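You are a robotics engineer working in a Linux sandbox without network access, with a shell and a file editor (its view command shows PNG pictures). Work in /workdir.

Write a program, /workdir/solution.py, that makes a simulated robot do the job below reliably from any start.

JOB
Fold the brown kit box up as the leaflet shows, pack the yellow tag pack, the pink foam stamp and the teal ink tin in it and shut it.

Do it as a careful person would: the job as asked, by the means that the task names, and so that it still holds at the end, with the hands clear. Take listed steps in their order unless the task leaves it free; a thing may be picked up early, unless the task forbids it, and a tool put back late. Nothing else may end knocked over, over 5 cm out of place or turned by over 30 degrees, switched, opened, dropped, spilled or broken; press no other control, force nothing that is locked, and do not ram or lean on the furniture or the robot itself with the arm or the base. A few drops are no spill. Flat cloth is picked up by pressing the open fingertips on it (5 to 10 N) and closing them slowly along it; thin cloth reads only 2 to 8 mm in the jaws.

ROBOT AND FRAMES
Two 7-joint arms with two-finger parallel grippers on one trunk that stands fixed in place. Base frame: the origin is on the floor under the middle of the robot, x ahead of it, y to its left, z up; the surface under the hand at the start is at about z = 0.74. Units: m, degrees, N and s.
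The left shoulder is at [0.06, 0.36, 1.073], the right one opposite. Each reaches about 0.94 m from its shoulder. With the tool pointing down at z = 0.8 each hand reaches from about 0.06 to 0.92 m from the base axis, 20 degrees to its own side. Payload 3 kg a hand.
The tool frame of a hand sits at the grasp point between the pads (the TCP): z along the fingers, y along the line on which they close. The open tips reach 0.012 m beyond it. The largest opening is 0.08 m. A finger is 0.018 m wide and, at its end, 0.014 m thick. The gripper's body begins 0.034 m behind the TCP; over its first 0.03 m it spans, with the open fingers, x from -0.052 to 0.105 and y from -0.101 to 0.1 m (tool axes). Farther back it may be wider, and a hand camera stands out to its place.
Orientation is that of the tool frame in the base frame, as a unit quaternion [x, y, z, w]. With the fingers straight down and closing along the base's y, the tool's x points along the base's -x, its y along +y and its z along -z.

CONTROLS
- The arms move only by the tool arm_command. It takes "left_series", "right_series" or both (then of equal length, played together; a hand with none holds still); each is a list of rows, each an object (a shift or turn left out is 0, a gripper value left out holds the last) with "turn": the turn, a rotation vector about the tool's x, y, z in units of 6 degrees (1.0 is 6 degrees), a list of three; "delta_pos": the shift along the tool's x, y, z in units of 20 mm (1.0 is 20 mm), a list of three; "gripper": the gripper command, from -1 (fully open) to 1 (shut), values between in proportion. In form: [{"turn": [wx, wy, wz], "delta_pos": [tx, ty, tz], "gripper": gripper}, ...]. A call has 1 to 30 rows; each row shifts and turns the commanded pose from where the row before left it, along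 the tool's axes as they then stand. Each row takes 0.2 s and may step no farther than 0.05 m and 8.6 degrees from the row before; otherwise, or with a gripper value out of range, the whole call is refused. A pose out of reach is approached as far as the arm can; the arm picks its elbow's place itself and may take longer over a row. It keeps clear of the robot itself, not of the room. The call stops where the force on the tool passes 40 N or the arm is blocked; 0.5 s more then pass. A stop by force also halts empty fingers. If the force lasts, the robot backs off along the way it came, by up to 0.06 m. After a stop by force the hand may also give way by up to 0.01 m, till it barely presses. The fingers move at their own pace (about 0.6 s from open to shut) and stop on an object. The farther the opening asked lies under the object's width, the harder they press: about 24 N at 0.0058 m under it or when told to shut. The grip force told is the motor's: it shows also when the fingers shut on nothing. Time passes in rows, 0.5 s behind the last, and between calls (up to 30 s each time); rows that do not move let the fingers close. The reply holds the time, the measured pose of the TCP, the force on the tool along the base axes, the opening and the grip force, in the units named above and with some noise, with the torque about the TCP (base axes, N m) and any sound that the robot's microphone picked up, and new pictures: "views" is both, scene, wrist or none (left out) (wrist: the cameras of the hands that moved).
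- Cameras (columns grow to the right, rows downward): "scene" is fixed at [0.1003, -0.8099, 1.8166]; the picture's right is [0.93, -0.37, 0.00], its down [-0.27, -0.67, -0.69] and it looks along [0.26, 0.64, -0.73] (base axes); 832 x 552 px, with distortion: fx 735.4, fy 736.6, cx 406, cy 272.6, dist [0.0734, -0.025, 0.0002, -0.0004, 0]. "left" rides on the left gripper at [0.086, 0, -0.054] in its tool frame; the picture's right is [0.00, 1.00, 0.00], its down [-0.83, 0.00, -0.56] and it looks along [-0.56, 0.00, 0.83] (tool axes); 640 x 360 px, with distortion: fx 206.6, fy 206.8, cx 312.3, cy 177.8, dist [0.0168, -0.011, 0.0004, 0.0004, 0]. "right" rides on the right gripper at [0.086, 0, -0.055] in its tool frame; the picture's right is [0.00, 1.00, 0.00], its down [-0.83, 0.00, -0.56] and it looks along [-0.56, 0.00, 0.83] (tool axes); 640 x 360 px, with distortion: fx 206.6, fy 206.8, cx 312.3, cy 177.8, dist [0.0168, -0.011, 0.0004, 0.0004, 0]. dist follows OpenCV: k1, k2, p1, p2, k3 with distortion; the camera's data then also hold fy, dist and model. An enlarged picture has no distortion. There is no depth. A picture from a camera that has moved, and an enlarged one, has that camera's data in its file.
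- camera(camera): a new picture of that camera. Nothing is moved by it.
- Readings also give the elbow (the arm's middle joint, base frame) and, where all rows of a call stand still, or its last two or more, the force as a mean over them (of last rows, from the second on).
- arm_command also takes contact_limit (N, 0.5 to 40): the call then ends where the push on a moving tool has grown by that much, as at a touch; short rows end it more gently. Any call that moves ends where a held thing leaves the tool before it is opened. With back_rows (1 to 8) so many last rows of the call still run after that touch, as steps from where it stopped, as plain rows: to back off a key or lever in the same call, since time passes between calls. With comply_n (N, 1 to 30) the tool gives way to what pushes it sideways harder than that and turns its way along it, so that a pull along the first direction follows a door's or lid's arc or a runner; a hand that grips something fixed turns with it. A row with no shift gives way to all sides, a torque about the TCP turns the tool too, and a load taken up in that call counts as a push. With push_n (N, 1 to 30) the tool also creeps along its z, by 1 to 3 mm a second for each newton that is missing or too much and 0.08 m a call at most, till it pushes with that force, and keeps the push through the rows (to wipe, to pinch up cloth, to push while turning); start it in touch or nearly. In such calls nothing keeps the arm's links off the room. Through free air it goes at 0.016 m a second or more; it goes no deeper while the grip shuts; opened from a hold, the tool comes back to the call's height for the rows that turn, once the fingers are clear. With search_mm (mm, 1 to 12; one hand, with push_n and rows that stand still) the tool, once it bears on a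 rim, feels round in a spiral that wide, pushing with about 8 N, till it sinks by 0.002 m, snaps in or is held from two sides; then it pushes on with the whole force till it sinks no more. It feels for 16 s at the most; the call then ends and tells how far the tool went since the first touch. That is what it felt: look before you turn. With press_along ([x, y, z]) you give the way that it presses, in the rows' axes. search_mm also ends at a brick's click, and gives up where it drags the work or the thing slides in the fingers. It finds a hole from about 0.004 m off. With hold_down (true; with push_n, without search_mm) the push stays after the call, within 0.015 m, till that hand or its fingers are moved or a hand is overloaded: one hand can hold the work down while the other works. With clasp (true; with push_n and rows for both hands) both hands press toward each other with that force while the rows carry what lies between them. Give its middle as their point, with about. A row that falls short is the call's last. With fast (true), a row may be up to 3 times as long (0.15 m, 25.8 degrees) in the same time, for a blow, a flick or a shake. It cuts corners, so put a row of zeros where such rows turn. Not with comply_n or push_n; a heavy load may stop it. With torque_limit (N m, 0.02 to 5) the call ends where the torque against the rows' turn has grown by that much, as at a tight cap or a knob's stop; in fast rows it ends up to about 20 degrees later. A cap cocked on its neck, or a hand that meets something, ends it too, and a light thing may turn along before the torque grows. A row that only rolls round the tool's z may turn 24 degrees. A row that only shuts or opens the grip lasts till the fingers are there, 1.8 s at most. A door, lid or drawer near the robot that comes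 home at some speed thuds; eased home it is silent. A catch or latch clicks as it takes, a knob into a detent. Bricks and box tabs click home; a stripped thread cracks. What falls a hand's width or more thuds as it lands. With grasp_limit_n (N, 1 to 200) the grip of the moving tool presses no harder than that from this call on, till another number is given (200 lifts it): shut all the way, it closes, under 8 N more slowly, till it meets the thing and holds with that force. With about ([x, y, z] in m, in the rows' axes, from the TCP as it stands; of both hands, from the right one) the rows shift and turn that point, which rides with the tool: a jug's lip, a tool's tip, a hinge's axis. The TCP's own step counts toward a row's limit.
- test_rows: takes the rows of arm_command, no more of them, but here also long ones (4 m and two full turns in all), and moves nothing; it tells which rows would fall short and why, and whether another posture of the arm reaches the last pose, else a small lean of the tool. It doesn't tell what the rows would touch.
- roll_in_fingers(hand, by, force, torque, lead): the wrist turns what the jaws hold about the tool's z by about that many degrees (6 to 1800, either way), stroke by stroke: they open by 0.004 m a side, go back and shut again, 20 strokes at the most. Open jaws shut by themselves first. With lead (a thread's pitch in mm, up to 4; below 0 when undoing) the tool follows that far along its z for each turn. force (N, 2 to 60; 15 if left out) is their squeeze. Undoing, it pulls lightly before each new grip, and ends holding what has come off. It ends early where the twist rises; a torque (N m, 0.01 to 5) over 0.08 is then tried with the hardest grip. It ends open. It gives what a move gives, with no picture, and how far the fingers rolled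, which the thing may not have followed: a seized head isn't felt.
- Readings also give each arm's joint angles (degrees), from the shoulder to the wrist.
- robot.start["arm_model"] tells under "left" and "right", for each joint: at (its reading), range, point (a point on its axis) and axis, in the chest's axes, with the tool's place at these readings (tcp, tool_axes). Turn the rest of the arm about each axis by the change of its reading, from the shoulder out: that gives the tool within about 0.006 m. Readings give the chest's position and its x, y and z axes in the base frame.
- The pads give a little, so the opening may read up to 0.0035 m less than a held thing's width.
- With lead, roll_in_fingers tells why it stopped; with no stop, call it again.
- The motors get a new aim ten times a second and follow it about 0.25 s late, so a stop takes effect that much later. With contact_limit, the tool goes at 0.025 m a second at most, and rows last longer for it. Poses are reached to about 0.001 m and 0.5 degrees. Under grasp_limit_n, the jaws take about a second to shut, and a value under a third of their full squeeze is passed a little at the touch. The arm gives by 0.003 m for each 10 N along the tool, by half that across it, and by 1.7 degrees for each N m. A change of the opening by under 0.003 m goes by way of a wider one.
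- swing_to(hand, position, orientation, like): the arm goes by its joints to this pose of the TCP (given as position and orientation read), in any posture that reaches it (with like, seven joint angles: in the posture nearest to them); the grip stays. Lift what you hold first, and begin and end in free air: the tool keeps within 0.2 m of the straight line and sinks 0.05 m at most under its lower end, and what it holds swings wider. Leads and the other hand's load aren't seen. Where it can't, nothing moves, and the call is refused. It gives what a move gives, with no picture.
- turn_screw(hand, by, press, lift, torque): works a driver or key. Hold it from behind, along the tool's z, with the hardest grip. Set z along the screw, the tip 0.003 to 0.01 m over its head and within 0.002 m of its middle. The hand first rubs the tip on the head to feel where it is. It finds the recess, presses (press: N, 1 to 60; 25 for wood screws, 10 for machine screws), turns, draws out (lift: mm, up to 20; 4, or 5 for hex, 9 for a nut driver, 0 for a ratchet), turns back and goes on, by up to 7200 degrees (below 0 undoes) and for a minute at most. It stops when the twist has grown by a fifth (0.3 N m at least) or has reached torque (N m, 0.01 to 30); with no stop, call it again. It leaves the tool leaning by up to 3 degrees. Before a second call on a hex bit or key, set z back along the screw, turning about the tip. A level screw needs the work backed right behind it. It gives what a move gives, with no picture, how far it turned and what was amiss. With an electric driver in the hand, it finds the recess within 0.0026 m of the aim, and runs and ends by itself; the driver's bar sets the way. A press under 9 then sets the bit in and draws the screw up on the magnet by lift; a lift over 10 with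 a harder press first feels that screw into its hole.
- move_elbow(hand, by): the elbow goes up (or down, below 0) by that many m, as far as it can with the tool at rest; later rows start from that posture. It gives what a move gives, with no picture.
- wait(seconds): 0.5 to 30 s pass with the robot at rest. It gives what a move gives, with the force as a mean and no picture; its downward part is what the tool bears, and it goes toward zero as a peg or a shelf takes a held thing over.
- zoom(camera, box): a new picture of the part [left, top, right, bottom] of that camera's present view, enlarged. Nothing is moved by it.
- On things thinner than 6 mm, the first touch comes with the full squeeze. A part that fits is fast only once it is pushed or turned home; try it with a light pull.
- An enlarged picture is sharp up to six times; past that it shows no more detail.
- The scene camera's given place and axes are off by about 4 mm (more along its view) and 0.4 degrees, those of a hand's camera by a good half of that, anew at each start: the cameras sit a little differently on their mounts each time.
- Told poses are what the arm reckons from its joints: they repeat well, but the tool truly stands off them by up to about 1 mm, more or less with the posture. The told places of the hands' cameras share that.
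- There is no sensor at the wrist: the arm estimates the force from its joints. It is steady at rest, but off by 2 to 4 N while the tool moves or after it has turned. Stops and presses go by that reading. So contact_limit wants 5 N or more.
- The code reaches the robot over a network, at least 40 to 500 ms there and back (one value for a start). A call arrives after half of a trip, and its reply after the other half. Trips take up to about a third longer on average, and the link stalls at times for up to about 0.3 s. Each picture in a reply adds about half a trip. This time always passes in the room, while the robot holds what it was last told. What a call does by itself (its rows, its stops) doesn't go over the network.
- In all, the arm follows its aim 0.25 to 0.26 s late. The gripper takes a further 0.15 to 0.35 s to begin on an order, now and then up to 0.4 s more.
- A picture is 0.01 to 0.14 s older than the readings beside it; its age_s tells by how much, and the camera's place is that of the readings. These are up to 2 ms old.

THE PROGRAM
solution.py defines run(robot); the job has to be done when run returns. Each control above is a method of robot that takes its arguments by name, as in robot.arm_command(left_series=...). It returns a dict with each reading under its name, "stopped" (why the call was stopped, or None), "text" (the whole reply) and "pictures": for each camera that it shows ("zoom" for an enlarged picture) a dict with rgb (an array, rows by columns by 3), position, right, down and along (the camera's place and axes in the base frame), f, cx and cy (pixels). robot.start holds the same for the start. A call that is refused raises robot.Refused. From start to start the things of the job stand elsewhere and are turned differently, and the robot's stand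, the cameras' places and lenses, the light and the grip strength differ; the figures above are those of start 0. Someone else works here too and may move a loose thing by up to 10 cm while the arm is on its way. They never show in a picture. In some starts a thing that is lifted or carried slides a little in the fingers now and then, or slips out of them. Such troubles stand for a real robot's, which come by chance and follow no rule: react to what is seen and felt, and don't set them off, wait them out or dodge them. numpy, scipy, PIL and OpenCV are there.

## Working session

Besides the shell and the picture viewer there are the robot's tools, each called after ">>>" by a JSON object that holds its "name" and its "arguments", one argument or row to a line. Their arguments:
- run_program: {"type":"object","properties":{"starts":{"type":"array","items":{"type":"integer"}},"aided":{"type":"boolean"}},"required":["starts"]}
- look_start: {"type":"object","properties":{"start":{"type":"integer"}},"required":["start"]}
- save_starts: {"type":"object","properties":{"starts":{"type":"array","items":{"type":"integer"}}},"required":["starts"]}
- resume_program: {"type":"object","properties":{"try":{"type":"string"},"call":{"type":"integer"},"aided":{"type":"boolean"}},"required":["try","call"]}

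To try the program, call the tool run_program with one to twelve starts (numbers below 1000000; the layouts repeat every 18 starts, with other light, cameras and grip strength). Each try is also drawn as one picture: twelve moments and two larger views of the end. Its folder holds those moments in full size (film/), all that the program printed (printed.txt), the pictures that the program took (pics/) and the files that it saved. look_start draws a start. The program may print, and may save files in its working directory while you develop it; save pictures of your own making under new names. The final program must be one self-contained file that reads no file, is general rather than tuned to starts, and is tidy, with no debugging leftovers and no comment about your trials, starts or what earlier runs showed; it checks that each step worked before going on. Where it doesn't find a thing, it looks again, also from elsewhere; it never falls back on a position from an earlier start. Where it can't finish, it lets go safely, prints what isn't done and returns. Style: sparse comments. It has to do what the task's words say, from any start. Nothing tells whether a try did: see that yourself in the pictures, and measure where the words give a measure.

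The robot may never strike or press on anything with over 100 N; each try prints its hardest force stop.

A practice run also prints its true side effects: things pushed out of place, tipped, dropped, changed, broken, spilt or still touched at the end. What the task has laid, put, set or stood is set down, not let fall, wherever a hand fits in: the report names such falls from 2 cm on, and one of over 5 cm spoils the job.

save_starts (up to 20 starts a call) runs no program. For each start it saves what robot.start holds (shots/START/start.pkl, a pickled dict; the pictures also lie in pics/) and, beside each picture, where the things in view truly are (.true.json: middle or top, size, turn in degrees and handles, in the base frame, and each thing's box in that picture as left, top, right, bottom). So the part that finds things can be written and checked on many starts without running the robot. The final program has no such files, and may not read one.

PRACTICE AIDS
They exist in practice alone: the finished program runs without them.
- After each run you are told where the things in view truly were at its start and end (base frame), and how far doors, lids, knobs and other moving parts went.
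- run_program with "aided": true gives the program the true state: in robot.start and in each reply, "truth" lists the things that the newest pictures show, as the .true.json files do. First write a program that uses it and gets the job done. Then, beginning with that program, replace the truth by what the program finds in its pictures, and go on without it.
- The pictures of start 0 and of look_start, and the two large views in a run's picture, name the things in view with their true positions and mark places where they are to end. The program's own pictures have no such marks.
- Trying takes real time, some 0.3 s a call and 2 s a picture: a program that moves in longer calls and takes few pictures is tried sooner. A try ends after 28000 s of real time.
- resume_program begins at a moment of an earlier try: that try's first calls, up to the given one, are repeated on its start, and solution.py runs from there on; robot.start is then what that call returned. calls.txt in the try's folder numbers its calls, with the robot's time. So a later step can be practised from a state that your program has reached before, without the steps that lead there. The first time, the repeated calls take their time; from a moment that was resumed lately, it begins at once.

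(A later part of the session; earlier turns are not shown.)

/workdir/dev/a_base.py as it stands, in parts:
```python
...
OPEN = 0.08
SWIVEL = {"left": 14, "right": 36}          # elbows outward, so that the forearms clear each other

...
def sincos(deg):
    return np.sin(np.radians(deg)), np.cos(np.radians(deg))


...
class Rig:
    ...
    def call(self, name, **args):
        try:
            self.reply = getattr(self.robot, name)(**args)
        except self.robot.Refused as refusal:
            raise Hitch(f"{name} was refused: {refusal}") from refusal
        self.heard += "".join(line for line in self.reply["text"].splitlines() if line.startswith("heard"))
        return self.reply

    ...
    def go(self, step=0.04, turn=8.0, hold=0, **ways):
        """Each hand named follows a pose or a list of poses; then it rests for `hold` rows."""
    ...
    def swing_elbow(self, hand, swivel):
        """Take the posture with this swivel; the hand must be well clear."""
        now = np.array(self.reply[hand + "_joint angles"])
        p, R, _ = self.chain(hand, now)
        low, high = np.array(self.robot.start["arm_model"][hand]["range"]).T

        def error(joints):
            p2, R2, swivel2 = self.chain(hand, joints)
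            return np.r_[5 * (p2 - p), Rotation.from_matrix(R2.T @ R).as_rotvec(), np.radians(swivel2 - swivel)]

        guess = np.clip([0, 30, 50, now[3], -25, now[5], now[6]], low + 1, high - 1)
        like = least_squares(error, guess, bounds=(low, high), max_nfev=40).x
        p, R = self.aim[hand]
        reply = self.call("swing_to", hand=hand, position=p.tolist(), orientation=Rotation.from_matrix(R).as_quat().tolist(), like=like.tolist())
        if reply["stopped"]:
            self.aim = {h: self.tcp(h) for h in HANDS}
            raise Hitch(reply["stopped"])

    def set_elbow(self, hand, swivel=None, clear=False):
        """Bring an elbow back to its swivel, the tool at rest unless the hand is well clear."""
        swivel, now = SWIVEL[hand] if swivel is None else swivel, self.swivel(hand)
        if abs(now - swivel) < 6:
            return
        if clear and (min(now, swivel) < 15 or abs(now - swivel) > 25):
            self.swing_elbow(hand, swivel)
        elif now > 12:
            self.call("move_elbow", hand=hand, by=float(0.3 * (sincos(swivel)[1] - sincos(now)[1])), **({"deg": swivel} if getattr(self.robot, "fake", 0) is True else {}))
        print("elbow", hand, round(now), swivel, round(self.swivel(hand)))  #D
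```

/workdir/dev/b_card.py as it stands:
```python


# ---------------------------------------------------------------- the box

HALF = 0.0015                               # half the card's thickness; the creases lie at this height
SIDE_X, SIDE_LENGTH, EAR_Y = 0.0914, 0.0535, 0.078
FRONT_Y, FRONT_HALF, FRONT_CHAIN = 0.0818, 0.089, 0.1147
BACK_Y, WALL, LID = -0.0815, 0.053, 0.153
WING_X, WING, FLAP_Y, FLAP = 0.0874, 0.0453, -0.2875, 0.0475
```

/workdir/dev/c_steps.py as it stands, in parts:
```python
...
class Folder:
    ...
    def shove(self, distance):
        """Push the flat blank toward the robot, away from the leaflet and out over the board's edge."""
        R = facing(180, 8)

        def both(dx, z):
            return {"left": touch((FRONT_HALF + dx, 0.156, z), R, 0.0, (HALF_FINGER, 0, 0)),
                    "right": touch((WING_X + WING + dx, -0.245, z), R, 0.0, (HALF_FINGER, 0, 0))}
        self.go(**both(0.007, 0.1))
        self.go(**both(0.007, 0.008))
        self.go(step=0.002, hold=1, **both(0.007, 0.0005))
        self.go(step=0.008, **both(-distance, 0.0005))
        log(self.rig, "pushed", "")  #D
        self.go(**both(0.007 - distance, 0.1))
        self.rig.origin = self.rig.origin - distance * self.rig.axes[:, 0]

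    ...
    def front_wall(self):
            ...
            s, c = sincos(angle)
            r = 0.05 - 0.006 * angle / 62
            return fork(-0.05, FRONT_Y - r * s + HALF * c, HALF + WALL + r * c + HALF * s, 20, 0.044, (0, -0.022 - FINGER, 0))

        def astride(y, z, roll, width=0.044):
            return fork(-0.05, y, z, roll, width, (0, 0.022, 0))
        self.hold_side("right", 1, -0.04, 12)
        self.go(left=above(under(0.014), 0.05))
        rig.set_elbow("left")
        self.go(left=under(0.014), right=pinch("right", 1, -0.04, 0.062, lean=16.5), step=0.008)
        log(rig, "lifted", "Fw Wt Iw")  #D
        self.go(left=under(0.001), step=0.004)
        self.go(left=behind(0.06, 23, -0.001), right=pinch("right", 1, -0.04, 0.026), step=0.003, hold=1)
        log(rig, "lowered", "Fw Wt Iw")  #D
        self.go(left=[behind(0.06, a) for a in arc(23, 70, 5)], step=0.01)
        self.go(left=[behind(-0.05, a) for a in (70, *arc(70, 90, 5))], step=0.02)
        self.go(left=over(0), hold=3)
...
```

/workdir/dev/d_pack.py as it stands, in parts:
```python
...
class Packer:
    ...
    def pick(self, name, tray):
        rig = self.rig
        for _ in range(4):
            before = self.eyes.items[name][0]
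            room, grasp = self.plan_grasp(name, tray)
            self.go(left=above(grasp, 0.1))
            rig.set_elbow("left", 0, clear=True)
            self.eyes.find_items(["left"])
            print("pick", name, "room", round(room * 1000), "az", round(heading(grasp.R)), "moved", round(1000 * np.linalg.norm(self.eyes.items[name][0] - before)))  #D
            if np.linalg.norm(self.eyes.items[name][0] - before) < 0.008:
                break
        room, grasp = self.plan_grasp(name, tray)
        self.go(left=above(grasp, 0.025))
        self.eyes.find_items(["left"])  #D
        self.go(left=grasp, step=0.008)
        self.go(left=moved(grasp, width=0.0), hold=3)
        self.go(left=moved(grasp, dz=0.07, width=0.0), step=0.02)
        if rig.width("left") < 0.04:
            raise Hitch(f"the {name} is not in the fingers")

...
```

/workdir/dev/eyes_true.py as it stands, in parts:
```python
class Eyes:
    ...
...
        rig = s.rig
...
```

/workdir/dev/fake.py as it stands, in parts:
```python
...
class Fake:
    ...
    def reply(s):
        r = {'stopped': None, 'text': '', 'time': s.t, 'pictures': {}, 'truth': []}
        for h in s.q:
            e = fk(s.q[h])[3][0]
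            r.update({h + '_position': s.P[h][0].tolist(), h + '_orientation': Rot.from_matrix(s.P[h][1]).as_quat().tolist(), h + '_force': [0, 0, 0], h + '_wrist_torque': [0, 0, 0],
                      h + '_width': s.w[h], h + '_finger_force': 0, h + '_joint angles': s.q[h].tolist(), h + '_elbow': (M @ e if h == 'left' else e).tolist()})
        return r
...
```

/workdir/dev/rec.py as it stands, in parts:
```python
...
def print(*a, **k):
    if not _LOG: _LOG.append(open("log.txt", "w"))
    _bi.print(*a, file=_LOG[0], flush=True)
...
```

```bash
        x, y, _ = max(spots, key=lambda spot: min(0.02, *(clearance(shape + spot, o) for o in others)) - 0.02 * np.linalg.norm(spot - start))
        self.pick(name, False)
        self.put(name, x, y, 0.006)

    def packed(self, name):
        return np.linalg.norm(self.prism(name).centre[:2] - ITEMS[name].slot) < 0.012

    def pack(self, name):
        self.pick(name, True)
        self.put(name, *ITEMS[name].slot, 0.0105)
E
cat > e_job.py <<'E'


# ---------------------------------------------------------------- the job

class Job:
    def __init__(self, robot):
        self.rig = Rig(robot)
        self.eyes = Eyes(self.rig)
        self.fold, self.packer = Folder(self.rig, self.eyes), Packer(self.rig, self.eyes)

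    def stand_back(self, left, right):
        """Lift the hands straight up, take them to their viewing poses and set the elbows."""
        rig, views = self.rig, {"left": left, "right": right}
        rig.go(**{hand: above(rig.aimed(hand), max(0, min(0.11, views[hand].tip[2]) - rig.aimed(hand).tip[2])) for hand in HANDS})
        rig.go(hold=1, **views)
        for hand in HANDS:
            rig.set_elbow(hand, clear=True)

    def survey(self, right_y=-0.2):
        self.stand_back(touch((-0.01, 0.11, 0.16), outward("left", 3), OPEN), touch((-0.01, right_y, 0.16), outward("right", 3), OPEN))
        self.eyes.locate(HANDS)

    def step(self, name, act, done, look=None, tries=3):
        for _ in range(tries):
            if done():
                return
            stage(self.rig, name)  #D
            try:
                act()
            except Hitch as hitch:
                print(f"{name}: {hitch}")
                for hand in HANDS:
                    if self.rig.width(hand) < 0.02:
                        self.rig.release(hand, 0.03)
            stage(self.rig, name + ">", **AFTER.get(name, {}))  #D
            (look or self.survey)()
            log(self.rig, "== " + name, None)  #D
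        if not done():
            raise Hitch(name)

    def run(self):
        rig, eyes, fold, packer = self.rig, self.eyes, self.fold, self.packer

        def folded(least, *hinges):
            return lambda: all(eyes.angle[hinge] > least for hinge in hinges)

        def overview():
            self.stand_back(touch((0, 0.2, 0.2), facing(180, 15), OPEN), touch((0, -0.15, 0.2), facing(180, 15), OPEN))
            eyes.locate(HANDS)
            eyes.find_items(HANDS)

        def over_items():
            self.stand_back(touch((-0.01, 0.19, 0.2), outward("left", 3), OPEN), touch((-0.01, -0.3, 0.2), outward("right", 3), OPEN))
            eyes.locate(HANDS)
            eyes.find_items(["left"])

        def offset():
            return eyes.home[1].T @ (rig.origin - eyes.home[0])
        eyes.find_blank()
        overview()
        for name in ITEMS:
            self.step("park", lambda: packer.park(name), lambda: not packer.in_the_way(name), overview)
        self.step("shove", lambda: fold.shove(offset()[0] + 0.08), lambda: offset()[0] < -0.072)
        self.step("far side", fold.far_side, folded(70, "far side"))
        self.step("near side", fold.near_side, folded(70, "near side"))
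        self.step("front ears", fold.front_ears, folded(70, "far front ear", "near front ear"))
        self.step("front wall", fold.front_wall, folded(80, "front wall"), tries=1)
        self.step("back ears", fold.back_ears, folded(75, "far back ear", "near back ear"))
        self.step("carry", lambda: fold.carry(-0.08 - offset()[0], 0.08 - offset()[1]), lambda: offset()[1] > 0.07)
        self.step("far wing", fold.far_wing, folded(40, "far wing"))
        self.step("near wing", fold.near_wing, folded(40, "near wing"))
        self.step("flap1", fold.start_flap, folded(25, "flap"))
        self.step("flap2", fold.crease_flap, folded(78, "flap"))
        self.step("back wall", fold.back_wall, folded(25, "back wall"), over_items)
        for name in ITEMS:
            self.step("pack", lambda: packer.pack(name), lambda: packer.packed(name), over_items, 5)
        self.step("shut", fold.shut, folded(85, "lid"), tries=1)


def run(robot):
    Job(robot).run()
E
cat > aid.py <<'E'

# ---- development aids
np.set_printoptions(precision=4, suppress=True, linewidth=200)
SHORT = {"left side": "Ls", "right side": "Rs", "left front ear": "Lfe", "right front ear": "Rfe", "front wall": "Fw", "wall top": "Wt", "inner wall": "Iw",
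         "left back ear": "Lbe", "right back ear": "Rbe", "back wall": "Bw", "lid": "Lid", "left lid wing": "Lw", "right lid wing": "Rw", "lid flap": "Fl"}
MINE = {"far side": "Ls", "near side": "Rs", "far front ear": "Lfe", "near front ear": "Rfe", "front wall": "Fw", "wall top": "Wt", "inner wall": "Iw",
        "far back ear": "Lbe", "near back ear": "Rbe", "back wall": "Bw", "lid": "Lid", "far wing": "Lw", "near wing": "Rw", "flap": "Fl"}
AFTER = {"far side": dict(Ls=85), "near side": dict(Rs=85), "front ears": dict(Lfe=84, Rfe=84), "front wall": dict(Fw=90, Wt=90, Iw=90, Ls=90, Rs=90), "back ears": dict(Lbe=90, Rbe=90),
         "far wing": dict(Lw=54), "near wing": dict(Rw=54), "flap1": dict(Fl=42), "flap2": dict(Fl=90), "back wall": dict(Bw=41, Lid=10), "shut": dict(Bw=90, Lid=90, Lw=88, Rw=88, Fl=90)}
def is_fake(rig): return getattr(rig.robot, "fake", False) is True
def true_angles(T): return {v: T["brown kit box " + k]["now"] for k, v in SHORT.items() if "brown kit box " + k in T}
def angles(r):
    T = {t["name"]: t for t in (r.get("truth") or [])}; b = T.get("brown kit box")
    return " ".join(f"{k}={v:.0f}" for k, v in true_angles(T).items()) + (f" box={b['centre'][:2]} yaw={b['yaw']}" if b else "")
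def stage(rig, name, **ang):
    _TAG[0] = name
    if is_fake(rig): rig.robot.tag = name; rig.robot.rig = rig; rig.robot.ang = {**getattr(rig.robot, "ang", {}), **ang}
def log(rig, tag, names):
    if is_fake(rig): return
    T = rig.robot.T; A = true_angles(T); b = T.get("brown kit box"); o = [rig.robot.i, tag]
    if names is not None: o += [h[0] + str((rig.measured(h).tip * 1000).round().astype(int).tolist()).replace(" ", "") + "F" + str(rig.force(h).round().astype(int).tolist()).replace(" ", "") for h in HANDS]
    else: o.append("t=%.0f" % rig.reply["time"])
    o += [f"{k}={v:.0f}" for k, v in A.items() if (names is None and abs(v) > 2) or (names and k in names.split())]
    if b: o += ["d" + str((rig.axes.T @ (np.array(b["centre"]) - rig.origin) * 1000).round().astype(int).tolist()).replace(" ", ""), "%.0f" % ((b["yaw"] - heading(rig.axes)) % 360 - 180)]
    print(*o, "sw%d,%d" % (rig.swivel("left"), rig.swivel("right")))
def held(rig, name):
    if is_fake(rig) or name not in rig.robot.T: return ""
    p, R = rig.tcp("left"); t = rig.robot.T[name]
    return ((np.array(t["centre"]) - p - TIP * R[:, 2]) @ R * 1000).round(1), round((t["yaw"] - heading(R) + 45) % 90 - 45), t["tilt"]
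E
cat > eyes_true.py <<'E'

class Eyes:
    def __init__(s, rig): s.rig = rig; s.items = {}; s.angle = {k: 0 for k in MINE}; s.home = None
    def shoot(s, cams):
        for c in cams: s.rig.call("camera", camera=c)
    def find_blank(s): s.read(); s.home = (s.rig.origin.copy(), s.rig.axes.copy())
    def read(s):
        rig = s.rig
        if is_fake(rig):
            s.angle = {k: getattr(rig.robot, "ang", {}).get(v, 0) for k, v in MINE.items()}
            if s.home is not None: return
        else: s.angle = {k: true_angles(rig.robot.T).get(v, 0) for k, v in MINE.items()}
        b = rig.robot.T["brown kit box"]; rig.origin = np.array([*b["centre"][:2], BOARD_Z]); rig.axes = rot(EZ, b["yaw"] - 180)
    def locate(s, cams):
        if len(cams) == 2 and not is_fake(s.rig): s.rig.call("arm_command", left_series=[{"delta_pos": [0, 0, 0]}], right_series=[{"delta_pos": [0, 0, 0]}], views="both")
        else: s.shoot(cams)
        s.read()
    def find_items(s, cams):
        rig = s.rig
        if not (rig.reply.get("pictures") or {}).get("left"): s.shoot(cams)
        for k in ITEMS:
            if k in rig.robot.T and not (is_fake(rig) and k in s.items): s.items[k] = (np.array([*rig.robot.T[k]["centre"][:2], BOARD_Z]), rig.robot.T[k]["yaw"])
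        if is_fake(rig) and getattr(rig.robot, "put", None) is not None:
            k = min(s.items, key=lambda k: np.linalg.norm(s.items[k][0][:2] - rig.robot.got[:2])); s.items[k] = (np.array([*rig.robot.put[:2], BOARD_Z]), heading(rig.axes)); rig.robot.put = None
E
python3 - <<'E'
s=open('fake.py').read()
s=s.replace("s.low('wall', 600 - max(V[:, 1].max() for V in A['left'].values()) * 1000)","k, v = max(((k, V[:, 1].max()) for k, V in parts('left', s.q['left'], s.w['left']).items()), key=lambda e: e[1]); s.low('wall', (s.wall - v) * 1000, k)")
s=s.replace("s.w = {h: .08","s.wall = .645 if n in (1, 4, 8) else .6 if n in (3, 12, 14, 16) else .54; s.w = {h: .08")
s=s.replace("off = s.B.T @ (s.box.c - s.c)","off = s.B.T @ (s.rig.origin - s.c)")
a=s.index("                if 'gripper' in row:"); b=s.index("\n",a)
s=s[:a]+"""                if 'gripper' in row:
                    w = (1 - row['gripper']) * .04; item = h == 'left' and s.tag in ('pack', 'park')
                    if item and w < .01 and s.w[h] > .05: s.got = s.P[h][0]
                    if item and w > .05 and s.w[h] < .05: s.put = s.P[h][0]
                    s.w[h] = max(w, .045 if item else .0025)"""+s[b:]
s=s.replace("s.q[hand], e = ik(hand, *s.P[hand], q0=np.array(like, float) if like is not None else None, swivel=0);","s.q[hand], e = follow(hand, like, *s.P[hand]);")
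s=s.replace("or k == 'wall' and v > 90","or k == 'wall' and v > 60").replace("if k[:3] == 'err' and v > -1","if k[:2] == 'sw' and v > -22 - 22 * (k[2] == 'r') or k == 'sir' and v > 22 or k[:3] == 'err' and v > -1").replace("k[:2] == 'si' and v > -10","k == 'sil' and v > -10").replace("print(o)","len(o) > 12 and print(o)").replace("f'{tag:8s}'","f'{tag:11s}'")
s=s.replace("[2, 4, 7, 8, 11, 14, 16]","[0, 2, 4, 7, 8, 11, 14, 16]")
open('fake.py','w').write(s)
E
cat > mka.sh <<'E'
#!/bin/bash
/workdir/dev/mk.sh a_base.py b_card.py c_steps.py d_pack.py e_job.py aid.py eyes_true.py "$@"
E
chmod +x mka.sh; ./mka.sh; time python3 fake.py
```

```text
start       Jl=12:q4@0 sir=-1@14 wall=2:l4@7
park        swl=37@16 wall=-65:l4@0
park>       sil=-13@16 wall=17:l4@0
shove       swl=30@0 swr=47@8 wall=-9:l4@7 leaf=0:rblock@0
shove>      swl=39@0 swr=54@7 wall=-82:l4@7
far side    swl=40@2 sir=16@2 wall=-0:l4@7 arm=32:body-l7@0 hand=16:block-body@0 zl=16:cam@16 zr=21:cam@16
far side>   swl=39@2 wall=0:l4@7
near side   sir=10@2 wall=37:l4@7 arm=21:l5b-block@16 hand=17:body-block@0 boxl=0:body-Ls@0 zl=20:body@14 zr=26:body@16
near side>  Jr=9:q4@2 sir=-4@0 wall=19:l4@7 arm=40:l7-body@0 hand=27:body-block@0
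front ears  Jl=5:q4@7 swl=27@8 swr=46@16 wall=-8:l4@7 hand=16:block-block@0 boxl=12:body-Rs@0 boxr=11:body-Ls@0
front ears> swl=23@8 wall=3:l4@7
front wall  swr=48@16 wall=-41:l4@7 arm=35:l6-l5b@8 hand=13:body-body@0 boxl=0:body-Rfe@0 boxr=11:body-Ls@0
front wall> sir=20@4 wall=19:l4@7
back ears   Jr=1:q4@2 swl=30@0 swr=52@16 sir=12@7 wall=7:l4@7 hand=23:block-block@0 boxl=8:body-Wt@0 boxr=9:body-Rs@0
back ears>  swr=48@14 sir=22@0 wall=19:l4@7
carry       swl=30@0 wall=7:l4@7 boxl=8:body-Wt@0
carry>      wall=-2:l4@7
far wing    Jl=8:q3@7 swl=24@11 sil=-30@0 swr=52@0 wall=46:l4@7 arm=49:l7-body@16 boxl=14:cam-Rs@0 zr=26:body@2
far wing>   swl=23@14 sil=-26@0 sir=13@11 wall=13:l4@0
near wing   Jl=0:q3@7 swl=28@11 sil=-31@2 wall=13:l4@0 arm=17:block-l5b@8 hand=29:block-body@0 boxl=7:cam-Rs@0 zl=28:body@4 zr=9:cam@0
near wing>  sil=-27@2 wall=0:l4@7 arm=40:l7-l5b@8
flap1       swl=31@11 sil=-28@2 swr=48@14 wall=0:l4@7 arm=26:block-l5b@8 hand=24:block-body@0 boxl=0:cam-Rbe@0 zr=9:cam@14
flap1>      Jr=7:q4@0 swl=31@11 sil=-26@2 swr=50@2 wall=7:l4@7
flap2       Jl=9:q4@4 Jr=9:q4@0 swr=53@11 sir=6@7 wall=-3:l4@7 boxl=8:body-Wt@0 boxr=14:body-Fl@0 zr=17:cam@0
flap2>      errr=67@7 Jl=10:q4@4 Jr=0:q6@7 swr=53@11 sir=-7@7 wall=-9:l4@7
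back wall   Jl=9:q4@4 Jr=3:q4@0 swl=22@14 swr=52@11 wall=-17:l4@7 arm=17:l5b-body@7 boxl=6:body-Rs@0 boxr=10:body-Fl@0 zr=13:cam@2
back wall>  Jl=10:q4@4 Jr=5:q4@0 swr=51@11 wall=-52:l4@2
pack        Jl=6:q4@2 swl=31@14 sil=-32@0 wall=-18:l4@0 leaf=5:lbody@2 boxl=0:body-Ls@0
pack>       sil=-10@0 wall=-49:l4@2
shut        swl=27@14 sil=-17@7 swr=70@7 wall=6:l4@7 zr=27:cam@14
shut1       errl=2@0 Jl=0:q1@0 swl=27@14 sil=-56@0 swr=69@4 wall=16:l4@14 boxl=8:block-Fl@0
shut2       Jl=5:q1@0 sil=-55@0 swr=71@4 boxl=7:body-Fl@0
shut3       Jl=4:q4@7 q4r=44@16 sil=-53@0 swr=70@16 boxl=0:body-Fl@0 boxr=0:block-Fl@0
rel         errr=80@14 Jl=0:q4@7 Jr=1:q2@14 q4r=20@14 sil=-51@0 swr=58@16 sir=-135@14 boxl=7:body-Fl@0
ramp        errl=10@7 errr=72@14 Jl=0:q3@7 Jr=10:q2@14 q4r=21@14 swl=35@14 sil=-50@0 sir=-112@14 wall=-43:l4@14 boxr=3:body-Lid@14
tuck        errr=57@14 Jr=10:q2@14 q4r=21@14 swl=35@14 sil=-28@0 sir=-122@14 wall=-53:l4@14 arm=44:l7-body@14 hand=7:body-body@14 boxl=8:block-Lid@0 boxr=1:body-Lid@14
home        errr=51@14 Jr=10:q2@14 q4r=21@14 swl=35@14 sil=-22@0 sir=-135@14 wall=-53:l4@14 boxr=13:cam-Lid@14
shut>       errr=147@14 Jr=10:q2@14 q4r=21@14 swl=35@14 sil=-41@0 sir=-117@14 wall=-53:l4@14
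time 553
real	0m31.845s
user	1m2.575s
sys	0m0.139s
```

```bash
cd /workdir/dev; python3 - <<'E'
s=open('a_base.py').read()
s=s.replace('SWIVEL = {"left": 14, "right": 36}          # elbows outward, so that the forearms clear each other','SWIVEL = {"left": 0, "right": 36}           # the right elbow stands out, so that the forearms clear each other')
s=s.replace("guess = np.clip([0, 30, 50, now[3], -25, now[5], now[6]], low + 1, high - 1)","guess = np.clip([30 - swivel, 10 + swivel / 2, 1.5 * swivel, now[3], -0.7 * swivel, now[5], now[6]], low + 1, high - 1)")
a=s.index("    def set_elbow")
s=s[:a]+'''    def set_elbow(self, hand, clear=False):
        """Bring an elbow back to its swivel, the tool at rest unless the hand is well clear."""
        swivel, now = SWIVEL[hand], self.swivel(hand)
        twisted = abs(self.reply[hand + "_joint angles"][2] - 1.5 * swivel) > 70
        if clear and (twisted or now < swivel - 20):
            self.swing_elbow(hand, swivel)
        elif abs(now - swivel) > 6 and abs(now) > 12:
            self.call("move_elbow", hand=hand, by=float(0.3 * (sincos(swivel)[1] - sincos(now)[1]) + 0.02 * (swivel == 0)), **({"deg": swivel + 8 * np.sign(now) * (swivel == 0)} if getattr(self.robot, "fake", 0) is True else {}))
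        else:  #D
            return  #D
        print("elbow", hand, round(now), round(self.swivel(hand)), np.round(self.reply[hand + "_joint angles"][:3]))  #D
'''
open('a_base.py','w').write(s)
s=open('d_pack.py').read().replace('rig.set_elbow("left", 0, clear=True)','rig.set_elbow("left")'); open('d_pack.py','w').write(s)
s=open('c_steps.py').read().replace('''        self.go(**both(0.007, 0.1))
''','''        self.go(**both(0.007, 0.1))
        self.rig.set_elbow("left")
'''); open('c_steps.py','w').write(s)
E
./mka.sh
```

```text
(no output)
```

>>> {"name": "run_program", "arguments": {
  "starts": [2,16,11,7],
  "aided": true
}}

```text
start 2: the program ran to its end; ended at 166 s after 76 calls; force stops 0; side effects: none; picture: runs/050_start2/film.png
truly, at the start (base frame, m): brown kit box middle [0.521, -0.045, 0.747], turned 180.0 degrees; yellow tag pack middle [0.678, 0.225, 0.755], turned 147.0 degrees; brown kit box inside top [0.521, -0.047, 0.749], turned 180.0 degrees; pink foam stamp middle [0.391, 0.297, 0.756], turned -85.0 degrees; teal ink tin middle [0.472, 0.339, 0.756], turned -29.0 degrees; brown kit box right side middle [0.402, -0.045, 0.747], turned to 0.0 degrees (shut 90.0, open 0.0); brown kit box back wall middle [0.52, -0.153, 0.747], turned to -0.0 degrees (shut 90.0, open 0.0); brown kit box right back ear middle [0.402, -0.152, 0.747], turned to 0.0 degrees (shut 90.0, open 0.0); brown kit box front wall middle [0.521, 0.063, 0.747], turned to -0.0 degrees (shut 90.0, open 0.0); black work board middle [0.611, -0.067, 0.743], turned -90.0 degrees; brown kit box right front ear middle [0.403, 0.063, 0.747], turned to -0.0 degrees (shut 90.0, open 0.0); brown kit box left side middle [0.639, -0.045, 0.747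], turned to 0.0 degrees (shut 90.0, open 0.0); brown kit box wall top middle [0.521, 0.093, 0.747], turned to -0.0 degrees (shut 90.0, open 0.0); brown kit box left back ear middle [0.638, -0.153, 0.747], turned to 0.0 degrees (shut 90.0, open 0.0); brown kit box lid middle [0.52, -0.256, 0.747], turned to 0.0 degrees (shut 90.0, open 0.0); brown kit box inner wall middle [0.521, 0.123, 0.747], turned to -0.0 degrees (shut 90.0, open 0.0)
truly, at the end (base frame, m): brown kit box middle [0.441, -0.046, 0.747], turned -179.0 degrees; yellow tag pack middle [0.678, 0.225, 0.755], turned 147.0 degrees; brown kit box inside top [0.441, -0.048, 0.749], turned -179.0 degrees; pink foam stamp middle [0.392, 0.297, 0.756], turned -85.0 degrees; teal ink tin middle [0.472, 0.339, 0.756], turned -29.0 degrees; brown kit box inner wall middle [0.44, 0.041, 0.802], turned to 60.2 degrees (shut 90.0, open 0.0); brown kit box wall top middle [0.439, 0.067, 0.792], turned to 54.0 degrees (shut 90.0, open 0.0); brown kit box front wall middle [0.44, 0.052, 0.768], turned to 51.5 degrees (shut 90.0, open 0.0); brown kit box right front ear middle [0.376, 0.033, 0.775], turned to 85.2 degrees (shut 90.0, open 0.0); brown kit box left front ear middle [0.504, 0.036, 0.776], turned to 83.9 degrees (shut 90.0, open 0.0); brown kit box lid middle [0.445, -0.258, 0.747], turned to 0.0 degrees (shut 90.0, open 0.0); brown kit box back wall middle [0.443, -0.155, 0.747], turned to -0.0 degrees (shut 90.0, open 0.0); brown kit box right back ear middle [0.341, -0.154, 0.774], turned to -19.6 degrees (shut 90.0, open 0.0); brown kit box right lid wing middle [0.338, -0.263, 0.747], turned to 0.0 degrees (shut 90.0, open 0.0); brown kit box right side middle [0.349, -0.048, 0.774], turned to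 87.3 degrees (shut 90.0, open 0.0); brown kit box lid flap middle [0.447, -0.356, 0.748], turned to 0.0 degrees (shut 90.0, open 0.0)
truly, parts that move: brown kit box right side turns from 90 (shut) to 0 (open) degrees: 0 at the start, -5 to 150.6 on the way, 87.3 at the end; brown kit box back wall turns from 90 (shut) to 0 (open) degrees: -0 at the start, -0.2 to 2.1 on the way, -0 at the end; brown kit box right back ear turns from 90 (shut) to 0 (open) degrees: 0 at the start, -43.2 to 1.7 on the way, -19.6 at the end; brown kit box front wall turns from 90 (shut) to 0 (open) degrees: -0 at the start, -0.1 to 90.4 on the way, 51.5 at the end; brown kit box right front ear turns from 90 (shut) to 0 (open) degrees: -0 at the start, -43.3 to 146.8 on the way, 85.2 at the end; brown kit box left side turns from 90 (shut) to 0 (open) degrees: 0 at the start, 0 to 146 on the way, 85.7 at the end; brown kit box wall top turns from 90 (shut) to 0 (open) degrees: -0 at the start, -0 to 97.5 on the way, 54 at the end; brown kit box left back ear turns from 90 (shut) to 0 (open) degrees: 0 at the start, -26.8 to 0 on the way, -10.9 at the end
FAILED Hitch('front wall')
END front wall> call 76 Ls=86 Rs=87 Lfe=84 Rfe=85 Fw=52 Wt=54 Iw=60 Lbe=-11 Rbe=-20 Bw=-0 Lid=0 Lw=1 Rw=0 Fl=0 box=[0.441, -0.046] yaw=-179.0

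start 16: the program ran to its end; ended at 21 s after 14 calls; force stops 0; side effects: kit tags is still touched; picture: runs/050_start16/film.png
truly, at the start (base frame, m): brown kit box middle [0.727, -0.003, 0.747], turned 175.0 degrees; yellow tag pack middle [0.752, 0.246, 0.755], turned 129.0 degrees; brown kit box inside top [0.727, -0.005, 0.749], turned 175.0 degrees; pink foam stamp middle [0.803, 0.447, 0.754], turned -89.0 degrees; teal ink tin middle [0.703, 0.45, 0.754], turned 126.0 degrees; brown kit box right side middle [0.609, 0.007, 0.747], turned to 0.0 degrees (shut 90.0, open 0.0); brown kit box right back ear middle [0.6, -0.1, 0.747], turned to 0.0 degrees (shut 90.0, open 0.0); brown kit box back wall middle [0.717, -0.111, 0.747], turned to -0.0 degrees (shut 90.0, open 0.0); brown kit box right front ear middle [0.619, 0.114, 0.747], turned to -0.0 degrees (shut 90.0, open 0.0); brown kit box right lid wing middle [0.6, -0.207, 0.747], turned to 0.0 degrees (shut 90.0, open 0.0); brown kit box front wall middle [0.737, 0.104, 0.747], turned to -0.0 degrees (shut 90.0, open 0.0); brown kit box lid middle [0.708, -0.214, 0.747], turned to 0.0 degrees (shut 90.0, open 0.0); black work board middle [0.815, -0.033, 0.743], turned -95.0 degrees; brown kit box wall top middle [0.74, 0.134, 0.747], turned to -0.0 degrees (shut 90.0, open 0.0); brown kit box left side middle [0.845, -0.014, 0.747], turned to 0.0 degrees (shut 90.0, open 0.0); brown kit box left back ear middle [0.835, -0.121, 0.747], turned to 0.0 degrees (shut 90.0, open 0.0)
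truly, at the end (base frame, m): brown kit box middle [0.727, -0.003, 0.747], turned 175.0 degrees; yellow tag pack middle [0.76, 0.265, 0.825], turned 175.0 degrees; brown kit box inside top [0.727, -0.005, 0.749], turned 175.0 degrees; brown kit box inner wall middle [0.742, 0.163, 0.747], turned to 0.0 degrees (shut 90.0, open 0.0); brown kit box wall top middle [0.74, 0.134, 0.747], turned to 0.0 degrees (shut 90.0, open 0.0); brown kit box front wall middle [0.737, 0.104, 0.747], turned to -0.0 degrees (shut 90.0, open 0.0); brown kit box back wall middle [0.717, -0.111, 0.747], turned to -0.0 degrees (shut 90.0, open 0.0); brown kit box left front ear middle [0.854, 0.093, 0.747], turned to -0.0 degrees (shut 90.0, open 0.0); brown kit box lid middle [0.708, -0.214, 0.747], turned to 0.0 degrees (shut 90.0, open 0.0); brown kit box right front ear middle [0.619, 0.114, 0.747], turned to -0.0 degrees (shut 90.0, open 0.0); brown kit box right back ear middle [0.6, -0.1, 0.747], turned to 0.0 degrees (shut 90.0, open 0.0); brown kit box right lid wing middle [0.6, -0.207, 0.747], turned to 0.0 degrees (shut 90.0, open 0.0); brown kit box left back ear middle [0.835, -0.121, 0.747], turned to 0.0 degrees (shut 90.0, open 0.0); brown kit box left lid wing middle [0.814, -0.227, 0.747], turned to 0.0 degrees (shut 90.0, open 0.0); brown kit box lid flap middle [0.699, -0.312, 0.747], turned to 0.0 degrees (shut 90.0, open 0.0); black work board middle [0.815, -0.033, 0.743], turned -95.0 degrees
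truly, parts that move: brown kit box right side turns from 90 (shut) to 0 (open) degrees: 0 at the start, 0 to 0 on the way, 0 at the end; brown kit box right back ear turns from 90 (shut) to 0 (open) degrees: 0 at the start, 0 to 0 on the way, 0 at the end; brown kit box back wall turns from 90 (shut) to 0 (open) degrees: -0 at the start, -0 to -0 on the way, -0 at the end; brown kit box right front ear turns from 90 (shut) to 0 (open) degrees: -0 at the start, -0 to -0 on the way, -0 at the end; brown kit box right lid wing turns from 90 (shut) to 0 (open) degrees: 0 at the start, 0 to 0 on the way, 0 at the end; brown kit box front wall turns from 90 (shut) to 0 (open) degrees: -0 at the start, -0 to -0 on the way, -0 at the end; brown kit box lid turns from 90 (shut) to 0 (open) degrees: 0 at the start, 0 to 0 on the way, 0 at the end; brown kit box wall top turns from 90 (shut) to 0 (open) degrees: -0 at the start, -0 to -0 on the way, 0 at the end
FAILED KeyError('left_width')
END park call 14 Ls=0 Rs=0 Lfe=-0 Rfe=-0 Fw=-0 Wt=0 Iw=0 Lbe=0 Rbe=0 Bw=-0 Lid=0 Lw=0 Rw=0 Fl=0 box=[0.727, -0.003] yaw=175.0

start 11: the program ran to its end; ended at 355 s after 162 calls; force stops 0; side effects: none; picture: runs/050_start11/film.png
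truly, at the start (base frame, m): brown kit box middle [0.598, -0.098, 0.747], turned -175.0 degrees; yellow tag pack middle [0.485, 0.178, 0.755], turned -28.0 degrees; brown kit box inside top [0.598, -0.099, 0.749], turned -175.0 degrees; pink foam stamp middle [0.724, 0.192, 0.756], turned -90.0 degrees; teal ink tin middle [0.61, 0.147, 0.756], turned 97.0 degrees; brown kit box back wall middle [0.607, -0.205, 0.747], turned to -0.0 degrees (shut 90.0, open 0.0); black work board middle [0.69, -0.112, 0.743], turned -85.0 degrees; brown kit box left back ear middle [0.725, -0.195, 0.747], turned to 0.0 degrees (shut 90.0, open 0.0); brown kit box right back ear middle [0.49, -0.215, 0.747], turned to 0.0 degrees (shut 90.0, open 0.0); brown kit box left side middle [0.716, -0.088, 0.747], turned to 0.0 degrees (shut 90.0, open 0.0); brown kit box right side middle [0.481, -0.107, 0.747], turned to 0.0 degrees (shut 90.0, open 0.0); brown kit box lid middle [0.616, -0.308, 0.747], turned to 0.0 degrees (shut 90.0, open 0.0); leaflet middle [0.861, -0.097, 0.879], turned -85.0 degrees; brown kit box front wall middle [0.589, 0.01, 0.747], turned to -0.0 degrees (shut 90.0, open 0.0); brown kit box left lid wing middle [0.723, -0.303, 0.747], turned to 0.0 degrees (shut 90.0, open 0.0); brown kit box right lid wing middle [0.509, -0.32, 0.747], turned to 0.0 degrees (shut 90.0, open 0.0)
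truly, at the end (base frame, m): brown kit box middle [0.51, -0.025, 0.747], turned -175.0 degrees; yellow tag pack middle [0.485, 0.178, 0.755], turned -28.0 degrees; brown kit box inside top [0.51, -0.026, 0.749], turned -175.0 degrees; pink foam stamp middle [0.724, 0.192, 0.756], turned -90.0 degrees; teal ink tin middle [0.61, 0.147, 0.756], turned 97.0 degrees; brown kit box wall top middle [0.503, 0.053, 0.801], turned to 85.8 degrees (shut 90.0, open 0.0); brown kit box front wall middle [0.502, 0.057, 0.774], turned to 89.5 degrees (shut 90.0, open 0.0); brown kit box inner wall middle [0.503, 0.05, 0.775], turned to 93.4 degrees (shut 90.0, open 0.0); brown kit box right front ear middle [0.44, 0.048, 0.775], turned to 89.6 degrees (shut 90.0, open 0.0); brown kit box lid middle [0.529, -0.235, 0.747], turned to 0.0 degrees (shut 90.0, open 0.0); brown kit box left lid wing middle [0.628, -0.23, 0.764], turned to 51.7 degrees (shut 90.0, open 0.0); brown kit box back wall middle [0.519, -0.133, 0.747], turned to -0.0 degrees (shut 90.0, open 0.0); brown kit box right lid wing middle [0.422, -0.248, 0.748], turned to 0.9 degrees (shut 90.0, open 0.0); brown kit box right back ear middle [0.454, -0.108, 0.775], turned to 91.1 degrees (shut 90.0, open 0.0); brown kit box right side middle [0.418, -0.033, 0.774], turned to 89.0 degrees (shut 90.0, open 0.0); brown kit box lid flap middle [0.537, -0.333, 0.748], turned to 0.3 degrees (shut 90.0, open 0.0)
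truly, parts that move: brown kit box back wall turns from 90 (shut) to 0 (open) degrees: -0 at the start, -0.3 to 1.5 on the way, -0 at the end; brown kit box left back ear turns from 90 (shut) to 0 (open) degrees: 0 at the start, -27.9 to 162.3 on the way, 94 at the end; brown kit box right back ear turns from 90 (shut) to 0 (open) degrees: 0 at the start, -43 to 157.2 on the way, 91.1 at the end; brown kit box left side turns from 90 (shut) to 0 (open) degrees: 0 at the start, 0 to 146.6 on the way, 89.9 at the end; brown kit box right side turns from 90 (shut) to 0 (open) degrees: 0 at the start, -5.2 to 150.5 on the way, 89 at the end; brown kit box lid turns from 90 (shut) to 0 (open) degrees: 0 at the start, -0.1 to 2.9 on the way, 0 at the end; brown kit box front wall turns from 90 (shut) to 0 (open) degrees: -0 at the start, -0 to 90.5 on the way, 89.5 at the end; brown kit box left lid wing turns from 90 (shut) to 0 (open) degrees: 0 at the start, 0 to 92 on the way, 51.7 at the end
FAILED Hitch('near wing')
END near wing> call 162 Ls=90 Rs=89 Lfe=90 Rfe=90 Fw=90 Wt=86 Iw=93 Lbe=94 Rbe=91 Bw=-0 Lid=0 Lw=52 Rw=1 Fl=0 box=[0.51, -0.025] yaw=-175.0

start 7: the program ran to its end; ended at 165 s after 76 calls; force stops 0; side effects: none; picture: runs/050_start7/film.png
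truly, at the start (base frame, m): brown kit box middle [0.548, 0.038, 0.747], turned 174.0 degrees; yellow tag pack middle [0.679, 0.365, 0.755], turned 26.0 degrees; brown kit box inside top [0.548, 0.036, 0.749], turned 174.0 degrees; pink foam stamp middle [0.484, 0.347, 0.756], turned -72.0 degrees; teal ink tin middle [0.612, 0.276, 0.756], turned 67.0 degrees; brown kit box inner wall middle [0.565, 0.205, 0.747], turned to -0.0 degrees (shut 90.0, open 0.0); brown kit box wall top middle [0.562, 0.176, 0.747], turned to -0.0 degrees (shut 90.0, open 0.0); brown kit box right front ear middle [0.442, 0.157, 0.747], turned to -0.0 degrees (shut 90.0, open 0.0); brown kit box back wall middle [0.537, -0.07, 0.747], turned to -0.0 degrees (shut 90.0, open 0.0); brown kit box right back ear middle [0.419, -0.057, 0.747], turned to 0.0 degrees (shut 90.0, open 0.0); brown kit box right lid wing middle [0.419, -0.164, 0.747], turned to 0.0 degrees (shut 90.0, open 0.0); brown kit box lid middle [0.526, -0.172, 0.747], turned to 0.0 degrees (shut 90.0, open 0.0); brown kit box front wall middle [0.559, 0.146, 0.747], turned to -0.0 degrees (shut 90.0, open 0.0); brown kit box right side middle [0.43, 0.05, 0.747], turned to 0.0 degrees (shut 90.0, open 0.0); brown kit box left back ear middle [0.654, -0.081, 0.747], turned to 0.0 degrees (shut 90.0, open 0.0); brown kit box left lid wing middle [0.633, -0.186, 0.747], turned to 0.0 degrees (shut 90.0, open 0.0)
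truly, at the end (base frame, m): brown kit box middle [0.469, 0.05, 0.747], turned 175.0 degrees; yellow tag pack middle [0.678, 0.365, 0.755], turned 27.0 degrees; brown kit box inside top [0.469, 0.049, 0.749], turned 175.0 degrees; pink foam stamp middle [0.483, 0.347, 0.756], turned -72.0 degrees; teal ink tin middle [0.611, 0.276, 0.756], turned 67.0 degrees; brown kit box right front ear middle [0.412, 0.137, 0.776], turned to 84.1 degrees (shut 90.0, open 0.0); brown kit box left front ear middle [0.54, 0.126, 0.776], turned to 83.3 degrees (shut 90.0, open 0.0); brown kit box front wall middle [0.478, 0.158, 0.748], turned to 0.2 degrees (shut 90.0, open 0.0); brown kit box lid middle [0.451, -0.16, 0.748], turned to -0.0 degrees (shut 90.0, open 0.0); brown kit box wall top middle [0.481, 0.188, 0.748], turned to 0.2 degrees (shut 90.0, open 0.0); brown kit box inner wall middle [0.483, 0.217, 0.748], turned to 0.1 degrees (shut 90.0, open 0.0); brown kit box back wall middle [0.46, -0.058, 0.748], turned to 0.0 degrees (shut 90.0, open 0.0); brown kit box right back ear middle [0.359, -0.047, 0.773], turned to -16.8 degrees (shut 90.0, open 0.0); brown kit box right lid wing middle [0.344, -0.155, 0.748], turned to -0.0 degrees (shut 90.0, open 0.0); brown kit box right side middle [0.376, 0.058, 0.774], turned to 86.7 degrees (shut 90.0, open 0.0); brown kit box lid flap middle [0.443, -0.258, 0.747], turned to 0.0 degrees (shut 90.0, open 0.0)
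truly, parts that move: brown kit box inner wall turns from 90 (shut) to 0 (open) degrees: -0 at the start, -0 to 0.1 on the way, 0.1 at the end; brown kit box wall top turns from 90 (shut) to 0 (open) degrees: -0 at the start, -0 to 0.2 on the way, 0.2 at the end; brown kit box right front ear turns from 90 (shut) to 0 (open) degrees: -0 at the start, -38 to 147.7 on the way, 84.1 at the end; brown kit box back wall turns from 90 (shut) to 0 (open) degrees: -0 at the start, -0.2 to 1.2 on the way, 0 at the end; brown kit box right back ear turns from 90 (shut) to 0 (open) degrees: 0 at the start, -37.9 to 1.7 on the way, -16.8 at the end; brown kit box right lid wing turns from 90 (shut) to 0 (open) degrees: 0 at the start, 0 to 0 on the way, -0 at the end; brown kit box lid turns from 90 (shut) to 0 (open) degrees: 0 at the start, -0.1 to 0 on the way, -0 at the end; brown kit box front wall turns from 90 (shut) to 0 (open) degrees: -0 at the start, -0 to 0.6 on the way, 0.2 at the end
FAILED Hitch('front wall')
END front wall> call 76 Ls=85 Rs=87 Lfe=83 Rfe=84 Fw=0 Wt=0 Iw=0 Lbe=-12 Rbe=-17 Bw=0 Lid=-0 Lw=0 Rw=-0 Fl=0 box=[0.469, 0.05] yaw=175.0
```

```bash
cd /workdir/runs; nl() { grep -v "^  \|^Trace" $1/log.txt | cut -c1-150; }; nl 050_start2; echo; nl 050_start7 | sed -n '/== front ears/,$p'; echo;  nl 050_start11 | sed -n '/ over /,/== front wall/p;/== carry/,$p' | head -42
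```

```text
elbow right 0 35 [-78.  34.  97.]
8 pushed l[18,156,2]F[0,1,1] r[61,-245,2]F[1,0,0] d[-80,-1,2] 0 sw3,38
elbow right 54 38 [-93.  39. 103.]
13 == shove t=22 d[0,0,2] 0 sw1,38
15 seesaw l[113,30,19]F[-2,2,2] r[-85,-31,4]F[2,2,21] Ls=0 Rs=-5 d[0,0,7] 0 sw24,22
17 hold l[102,31,16]F[2,2,0] r[-85,-32,4]F[-6,-1,27] Ls=12 Rs=-0 d[-1,0,1] 0 sw24,25
19 top l[20,32,43]F[2,2,15] r[-85,-31,4]F[-5,1,26] Ls=142 Rs=-0 d[-1,1,1] 0 sw23,25
24 == far side t=49 Ls=84 Lfe=-11 Lbe=-11 d[0,0,1] 0 sw1,39
26 pin l[74,33,15]F[0,3,20] r[-113,-31,3]F[0,2,5] Ls=84 Rs=0 d[0,0,1] 0 sw6,26
28 45 l[74,33,15]F[1,3,19] r[-93,-30,45]F[-6,2,5] Ls=84 Rs=40 d[0,-1,1] 0 sw6,19
29 top l[74,32,15]F[0,3,19] r[-20,-31,40]F[-6,3,22] Ls=84 Rs=145 d[0,-1,1] 0 sw5,21
elbow right -3 37 [-94.  38. 103.]
35 == near side t=78 Ls=84 Rs=87 Lfe=-11 Rfe=-20 Lbe=-11 Rbe=-20 d[0,0,1] 0 sw1,37
39 held 0.0025 l[-8,112,160]F[-1,-1,0] r[92,-40,30]F[-1,1,12] Ls=90 Rs=87 d[0,0,1] 0 sw1,37
41 top l[-56,53,28]F[-2,2,1] r[92,-39,30]F[1,1,13] Lfe=-11 Rfe=147 d[1,0,1] 0 sw10,37
45 top l[51,52,28]F[-1,2,1] r[92,-39,30]F[0,2,11] Lfe=143 Rfe=84 d[0,-1,1] 0 sw10,37
53 == front ears t=118 Ls=85 Rs=84 Lfe=82 Rfe=84 Lbe=-11 Rbe=-20 d[0,0,1] 0 sw0,35
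57 held 0.0025 l[-10,112,160]F[0,1,0] r[91,-40,30]F[0,0,14] Ls=89 Rs=84 d[-1,0,1] 0 sw0,37
59 lifted l[60,222,29]F[0,1,1] r[91,-41,62]F[0,1,3] Fw=-0 Wt=0 Iw=0 d[0,2,26] -1 sw8,39
61 lowered l[60,198,29]F[-2,6,2] r[92,-41,30]F[-2,0,14] Fw=11 Wt=8 Iw=8 d[1,0,1] 0 sw8,36
65 over l[-49,78,67]F[-2,-1,7] r[92,-40,30]F[1,0,13] Lfe=90 Rfe=93 Fw=90 Wt=46 Iw=14 d[0,-1,1] 1 sw8,36
66 down l[-50,79,15]F[1,-3,0] r[92,-39,30]F[0,2,12] Lfe=90 Rfe=90 Fw=90 Wt=98 Iw=55 d[1,2,1] -1 sw-4,36
67 squeeze 0.0088 l[-50,80,17]F[-3,5,9] r[93,-39,30]F[3,3,11] Fw=90 Wt=69 Iw=111 d[2,1,1] 0 sw-5,36
69 palm  l[-50,79,11]F[-7,2,21] r[93,-39,30]F[1,3,10] Fw=89 Wt=76 Iw=93 d[2,1,1] 0 sw-4,36
76 == front wall t=166 Ls=86 Rs=87 Lfe=84 Rfe=85 Fw=52 Wt=54 Iw=60 Lbe=-11 Rbe=-20 d[0,0,1] 0 sw0,33
<run_path>.Hitch: front wall


53 == front ears t=117 Ls=85 Rs=83 Lfe=83 Rfe=85 Lbe=-12 Rbe=-17 d[0,0,1] 0 sw0,35
57 held 0.0025 l[-11,109,160]F[-2,1,0] r[91,-39,29]F[-1,4,12] Ls=90 Rs=83 d[-1,1,1] 0 sw0,41
59 lifted l[60,222,29]F[-1,1,1] r[91,-39,62]F[-1,6,3] Fw=-0 Wt=0 Iw=0 d[0,2,18] 0 sw2,43
61 lowered l[60,196,28]F[-1,0,-2] r[92,-39,36]F[-3,0,25] Fw=1 Wt=0 Iw=0 d[0,1,1] 0 sw3,41
65 over l[-50,78,65]F[0,0,0] r[93,-39,36]F[-1,4,25] Lfe=83 Rfe=85 Fw=1 Wt=0 Iw=0 d[1,1,1] 0 sw3,41
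66 down l[-50,79,14]F[0,-1,0] r[93,-38,36]F[-1,5,24] Lfe=83 Rfe=85 Fw=1 Wt=0 Iw=0 d[1,1,1] 0 sw-4,41
67 squeeze 0.0026 l[-50,79,14]F[1,2,-1] r[93,-38,36]F[0,5,24] Fw=1 Wt=0 Iw=0 d[1,1,2] 0 sw-4,41
69 palm  l[-48,79,6]F[3,0,9] r[93,-38,36]F[0,5,24] Fw=0 Wt=0 Iw=0 d[1,2,1] 0 sw-3,41
76 == front wall t=164 Ls=85 Rs=87 Lfe=83 Rfe=84 Lbe=-12 Rbe=-17 d[0,0,1] 0 sw0,33
<run_path>.Hitch: front wall


69 over l[-51,77,67]F[3,0,5] r[92,-40,29]F[-2,-2,8] Lfe=90 Rfe=94 Fw=90 Wt=45 Iw=13 d[0,-1,1] 1 sw9,36
70 down l[-51,77,15]F[2,-5,3] r[93,-38,29]F[-1,1,7] Lfe=90 Rfe=90 Fw=90 Wt=98 Iw=53 d[1,3,1] -1 sw-2,36
71 squeeze 0.0162 l[-52,79,17]F[-3,3,8] r[93,-38,29]F[0,2,6] Fw=90 Wt=73 Iw=96 d[2,4,1] -1 sw-3,36
72 rock+ 0.0102 l[-52,80,16]F[-1,-1,5] r[93,-39,29]F[2,-1,6] Fw=90 Wt=70 Iw=110 d[2,2,1] 0 sw0,35
73 rock- 0.0093  l[-52,80,16]F[0,4,6] r[93,-39,29]F[1,-1,6] Fw=90 Wt=78 Iw=103 d[2,2,1] 0 sw-2,35
75 palm heard: click, click l[-51,77,10]F[0,1,16] r[93,-39,29]F[1,-1,6] Fw=90 Wt=86 Iw=94 d[2,2,1] 0 sw-2,35
elbow right 22 37 [-80.  37.  85.]
83 == front wall t=180 Ls=91 Rs=89 Lfe=90 Rfe=90 Fw=90 Wt=86 Iw=93 Lbe=-12 Rbe=-20 d[0,0,1] 0 sw1,37
112 == carry t=237 Ls=90 Rs=89 Lfe=90 Rfe=90 Fw=90 Wt=86 Iw=93 Lbe=94 Rbe=91 d[0,0,2] 0 sw1,33
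elbow right 49 35 [-42.  46.  53.]
116 seesaw l[-81,-178,4]F[-1,4,11] r[101,-249,20]F[0,1,-1] Lid=0 Lw=0 Rw=-7 d[0,-1,7] 0 sw2,36
118 hold l[-81,-179,5]F[-3,3,17] r[89,-251,16]F[5,-2,-4] Lid=3 Lw=12 Rw=-1 d[1,-2,2] 0 sw6,35
120 top l[-82,-180,4]F[-3,0,16] r[46,-253,52]F[3,-1,-2] Lid=0 Lw=92 Rw=0 d[3,-3,2] -1 sw6,33
elbow right 11 35 [-70.  35.  85.]
126 == far wing t=268 Ls=90 Rs=89 Lfe=90 Rfe=90 Fw=90 Wt=86 Iw=93 Lbe=94 Rbe=91 Lw=52 d[0,0,1] 0 sw1,35
129 pin l[-18,114,161]F[1,0,2] r[53,-289,11]F[-1,-2,25] Lid=-0 Lw=52 Rw=0 d[0,0,2] 0 sw1,41
131 under l[-92,-199,3]F[3,-1,2] r[53,-288,11]F[0,-2,24] Lid=-0 Lw=52 Rw=0 d[0,0,2] 0 sw8,41
133 top l[-44,-198,50]F[1,-1,1] r[53,-288,10]F[-1,-1,24] Lid=-0 Lw=52 Rw=1 d[0,1,2] 0 sw1,40
138 == near wing t=297 Ls=90 Rs=89 Lfe=90 Rfe=90 Fw=90 Wt=86 Iw=93 Lbe=94 Rbe=91 Lw=52 d[0,0,1] 0 sw1,33
141 pin l[-11,110,161]F[3,-2,1] r[53,-289,10]F[-2,-3,24] Lid=-0 Lw=52 Rw=1 d[0,0,2] 0 sw1,40
143 under l[-92,-198,3]F[2,0,0] r[53,-289,10]F[-1,-1,24] Lid=-0 Lw=52 Rw=1 d[0,0,2] 0 sw6,40
145 top l[-45,-199,51]F[2,-1,2] r[53,-289,10]F[-1,-2,23] Lid=-0 Lw=52 Rw=1 d[0,0,2] 0 sw0,40
150 == near wing t=326 Ls=90 Rs=89 Lfe=90 Rfe=90 Fw=90 Wt=86 Iw=93 Lbe=94 Rbe=91 Lw=52 d[0,0,1] 0 sw1,34
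153 pin l[-12,112,161]F[3,-1,0] r[52,-290,11]F[-1,-3,23] Lid=-0 Lw=52 Rw=1 d[0,1,2] 0 sw1,40
MISS 155 left [-3.3  2.2 -0.4] [ 0. -1.  1.]
155 under l[-93,-198,3]F[0,-1,1] r[52,-289,11]F[-1,-1,22] Lid=-0 Lw=52 Rw=1 d[0,1,2] 0 sw5,40
157 top l[-46,-199,50]F[1,0,1] r[52,-289,11]F[0,0,23] Lid=-0 Lw=52 Rw=1 d[0,1,2] 0 sw0,40
162 == near wing t=354 Ls=90 Rs=89 Lfe=90 Rfe=90 Fw=90 Wt=86 Iw=93 Lbe=94 Rbe=91 Lw=52 d[0,0,1] 0 sw1,33
<run_path>.Hitch: near wing
```

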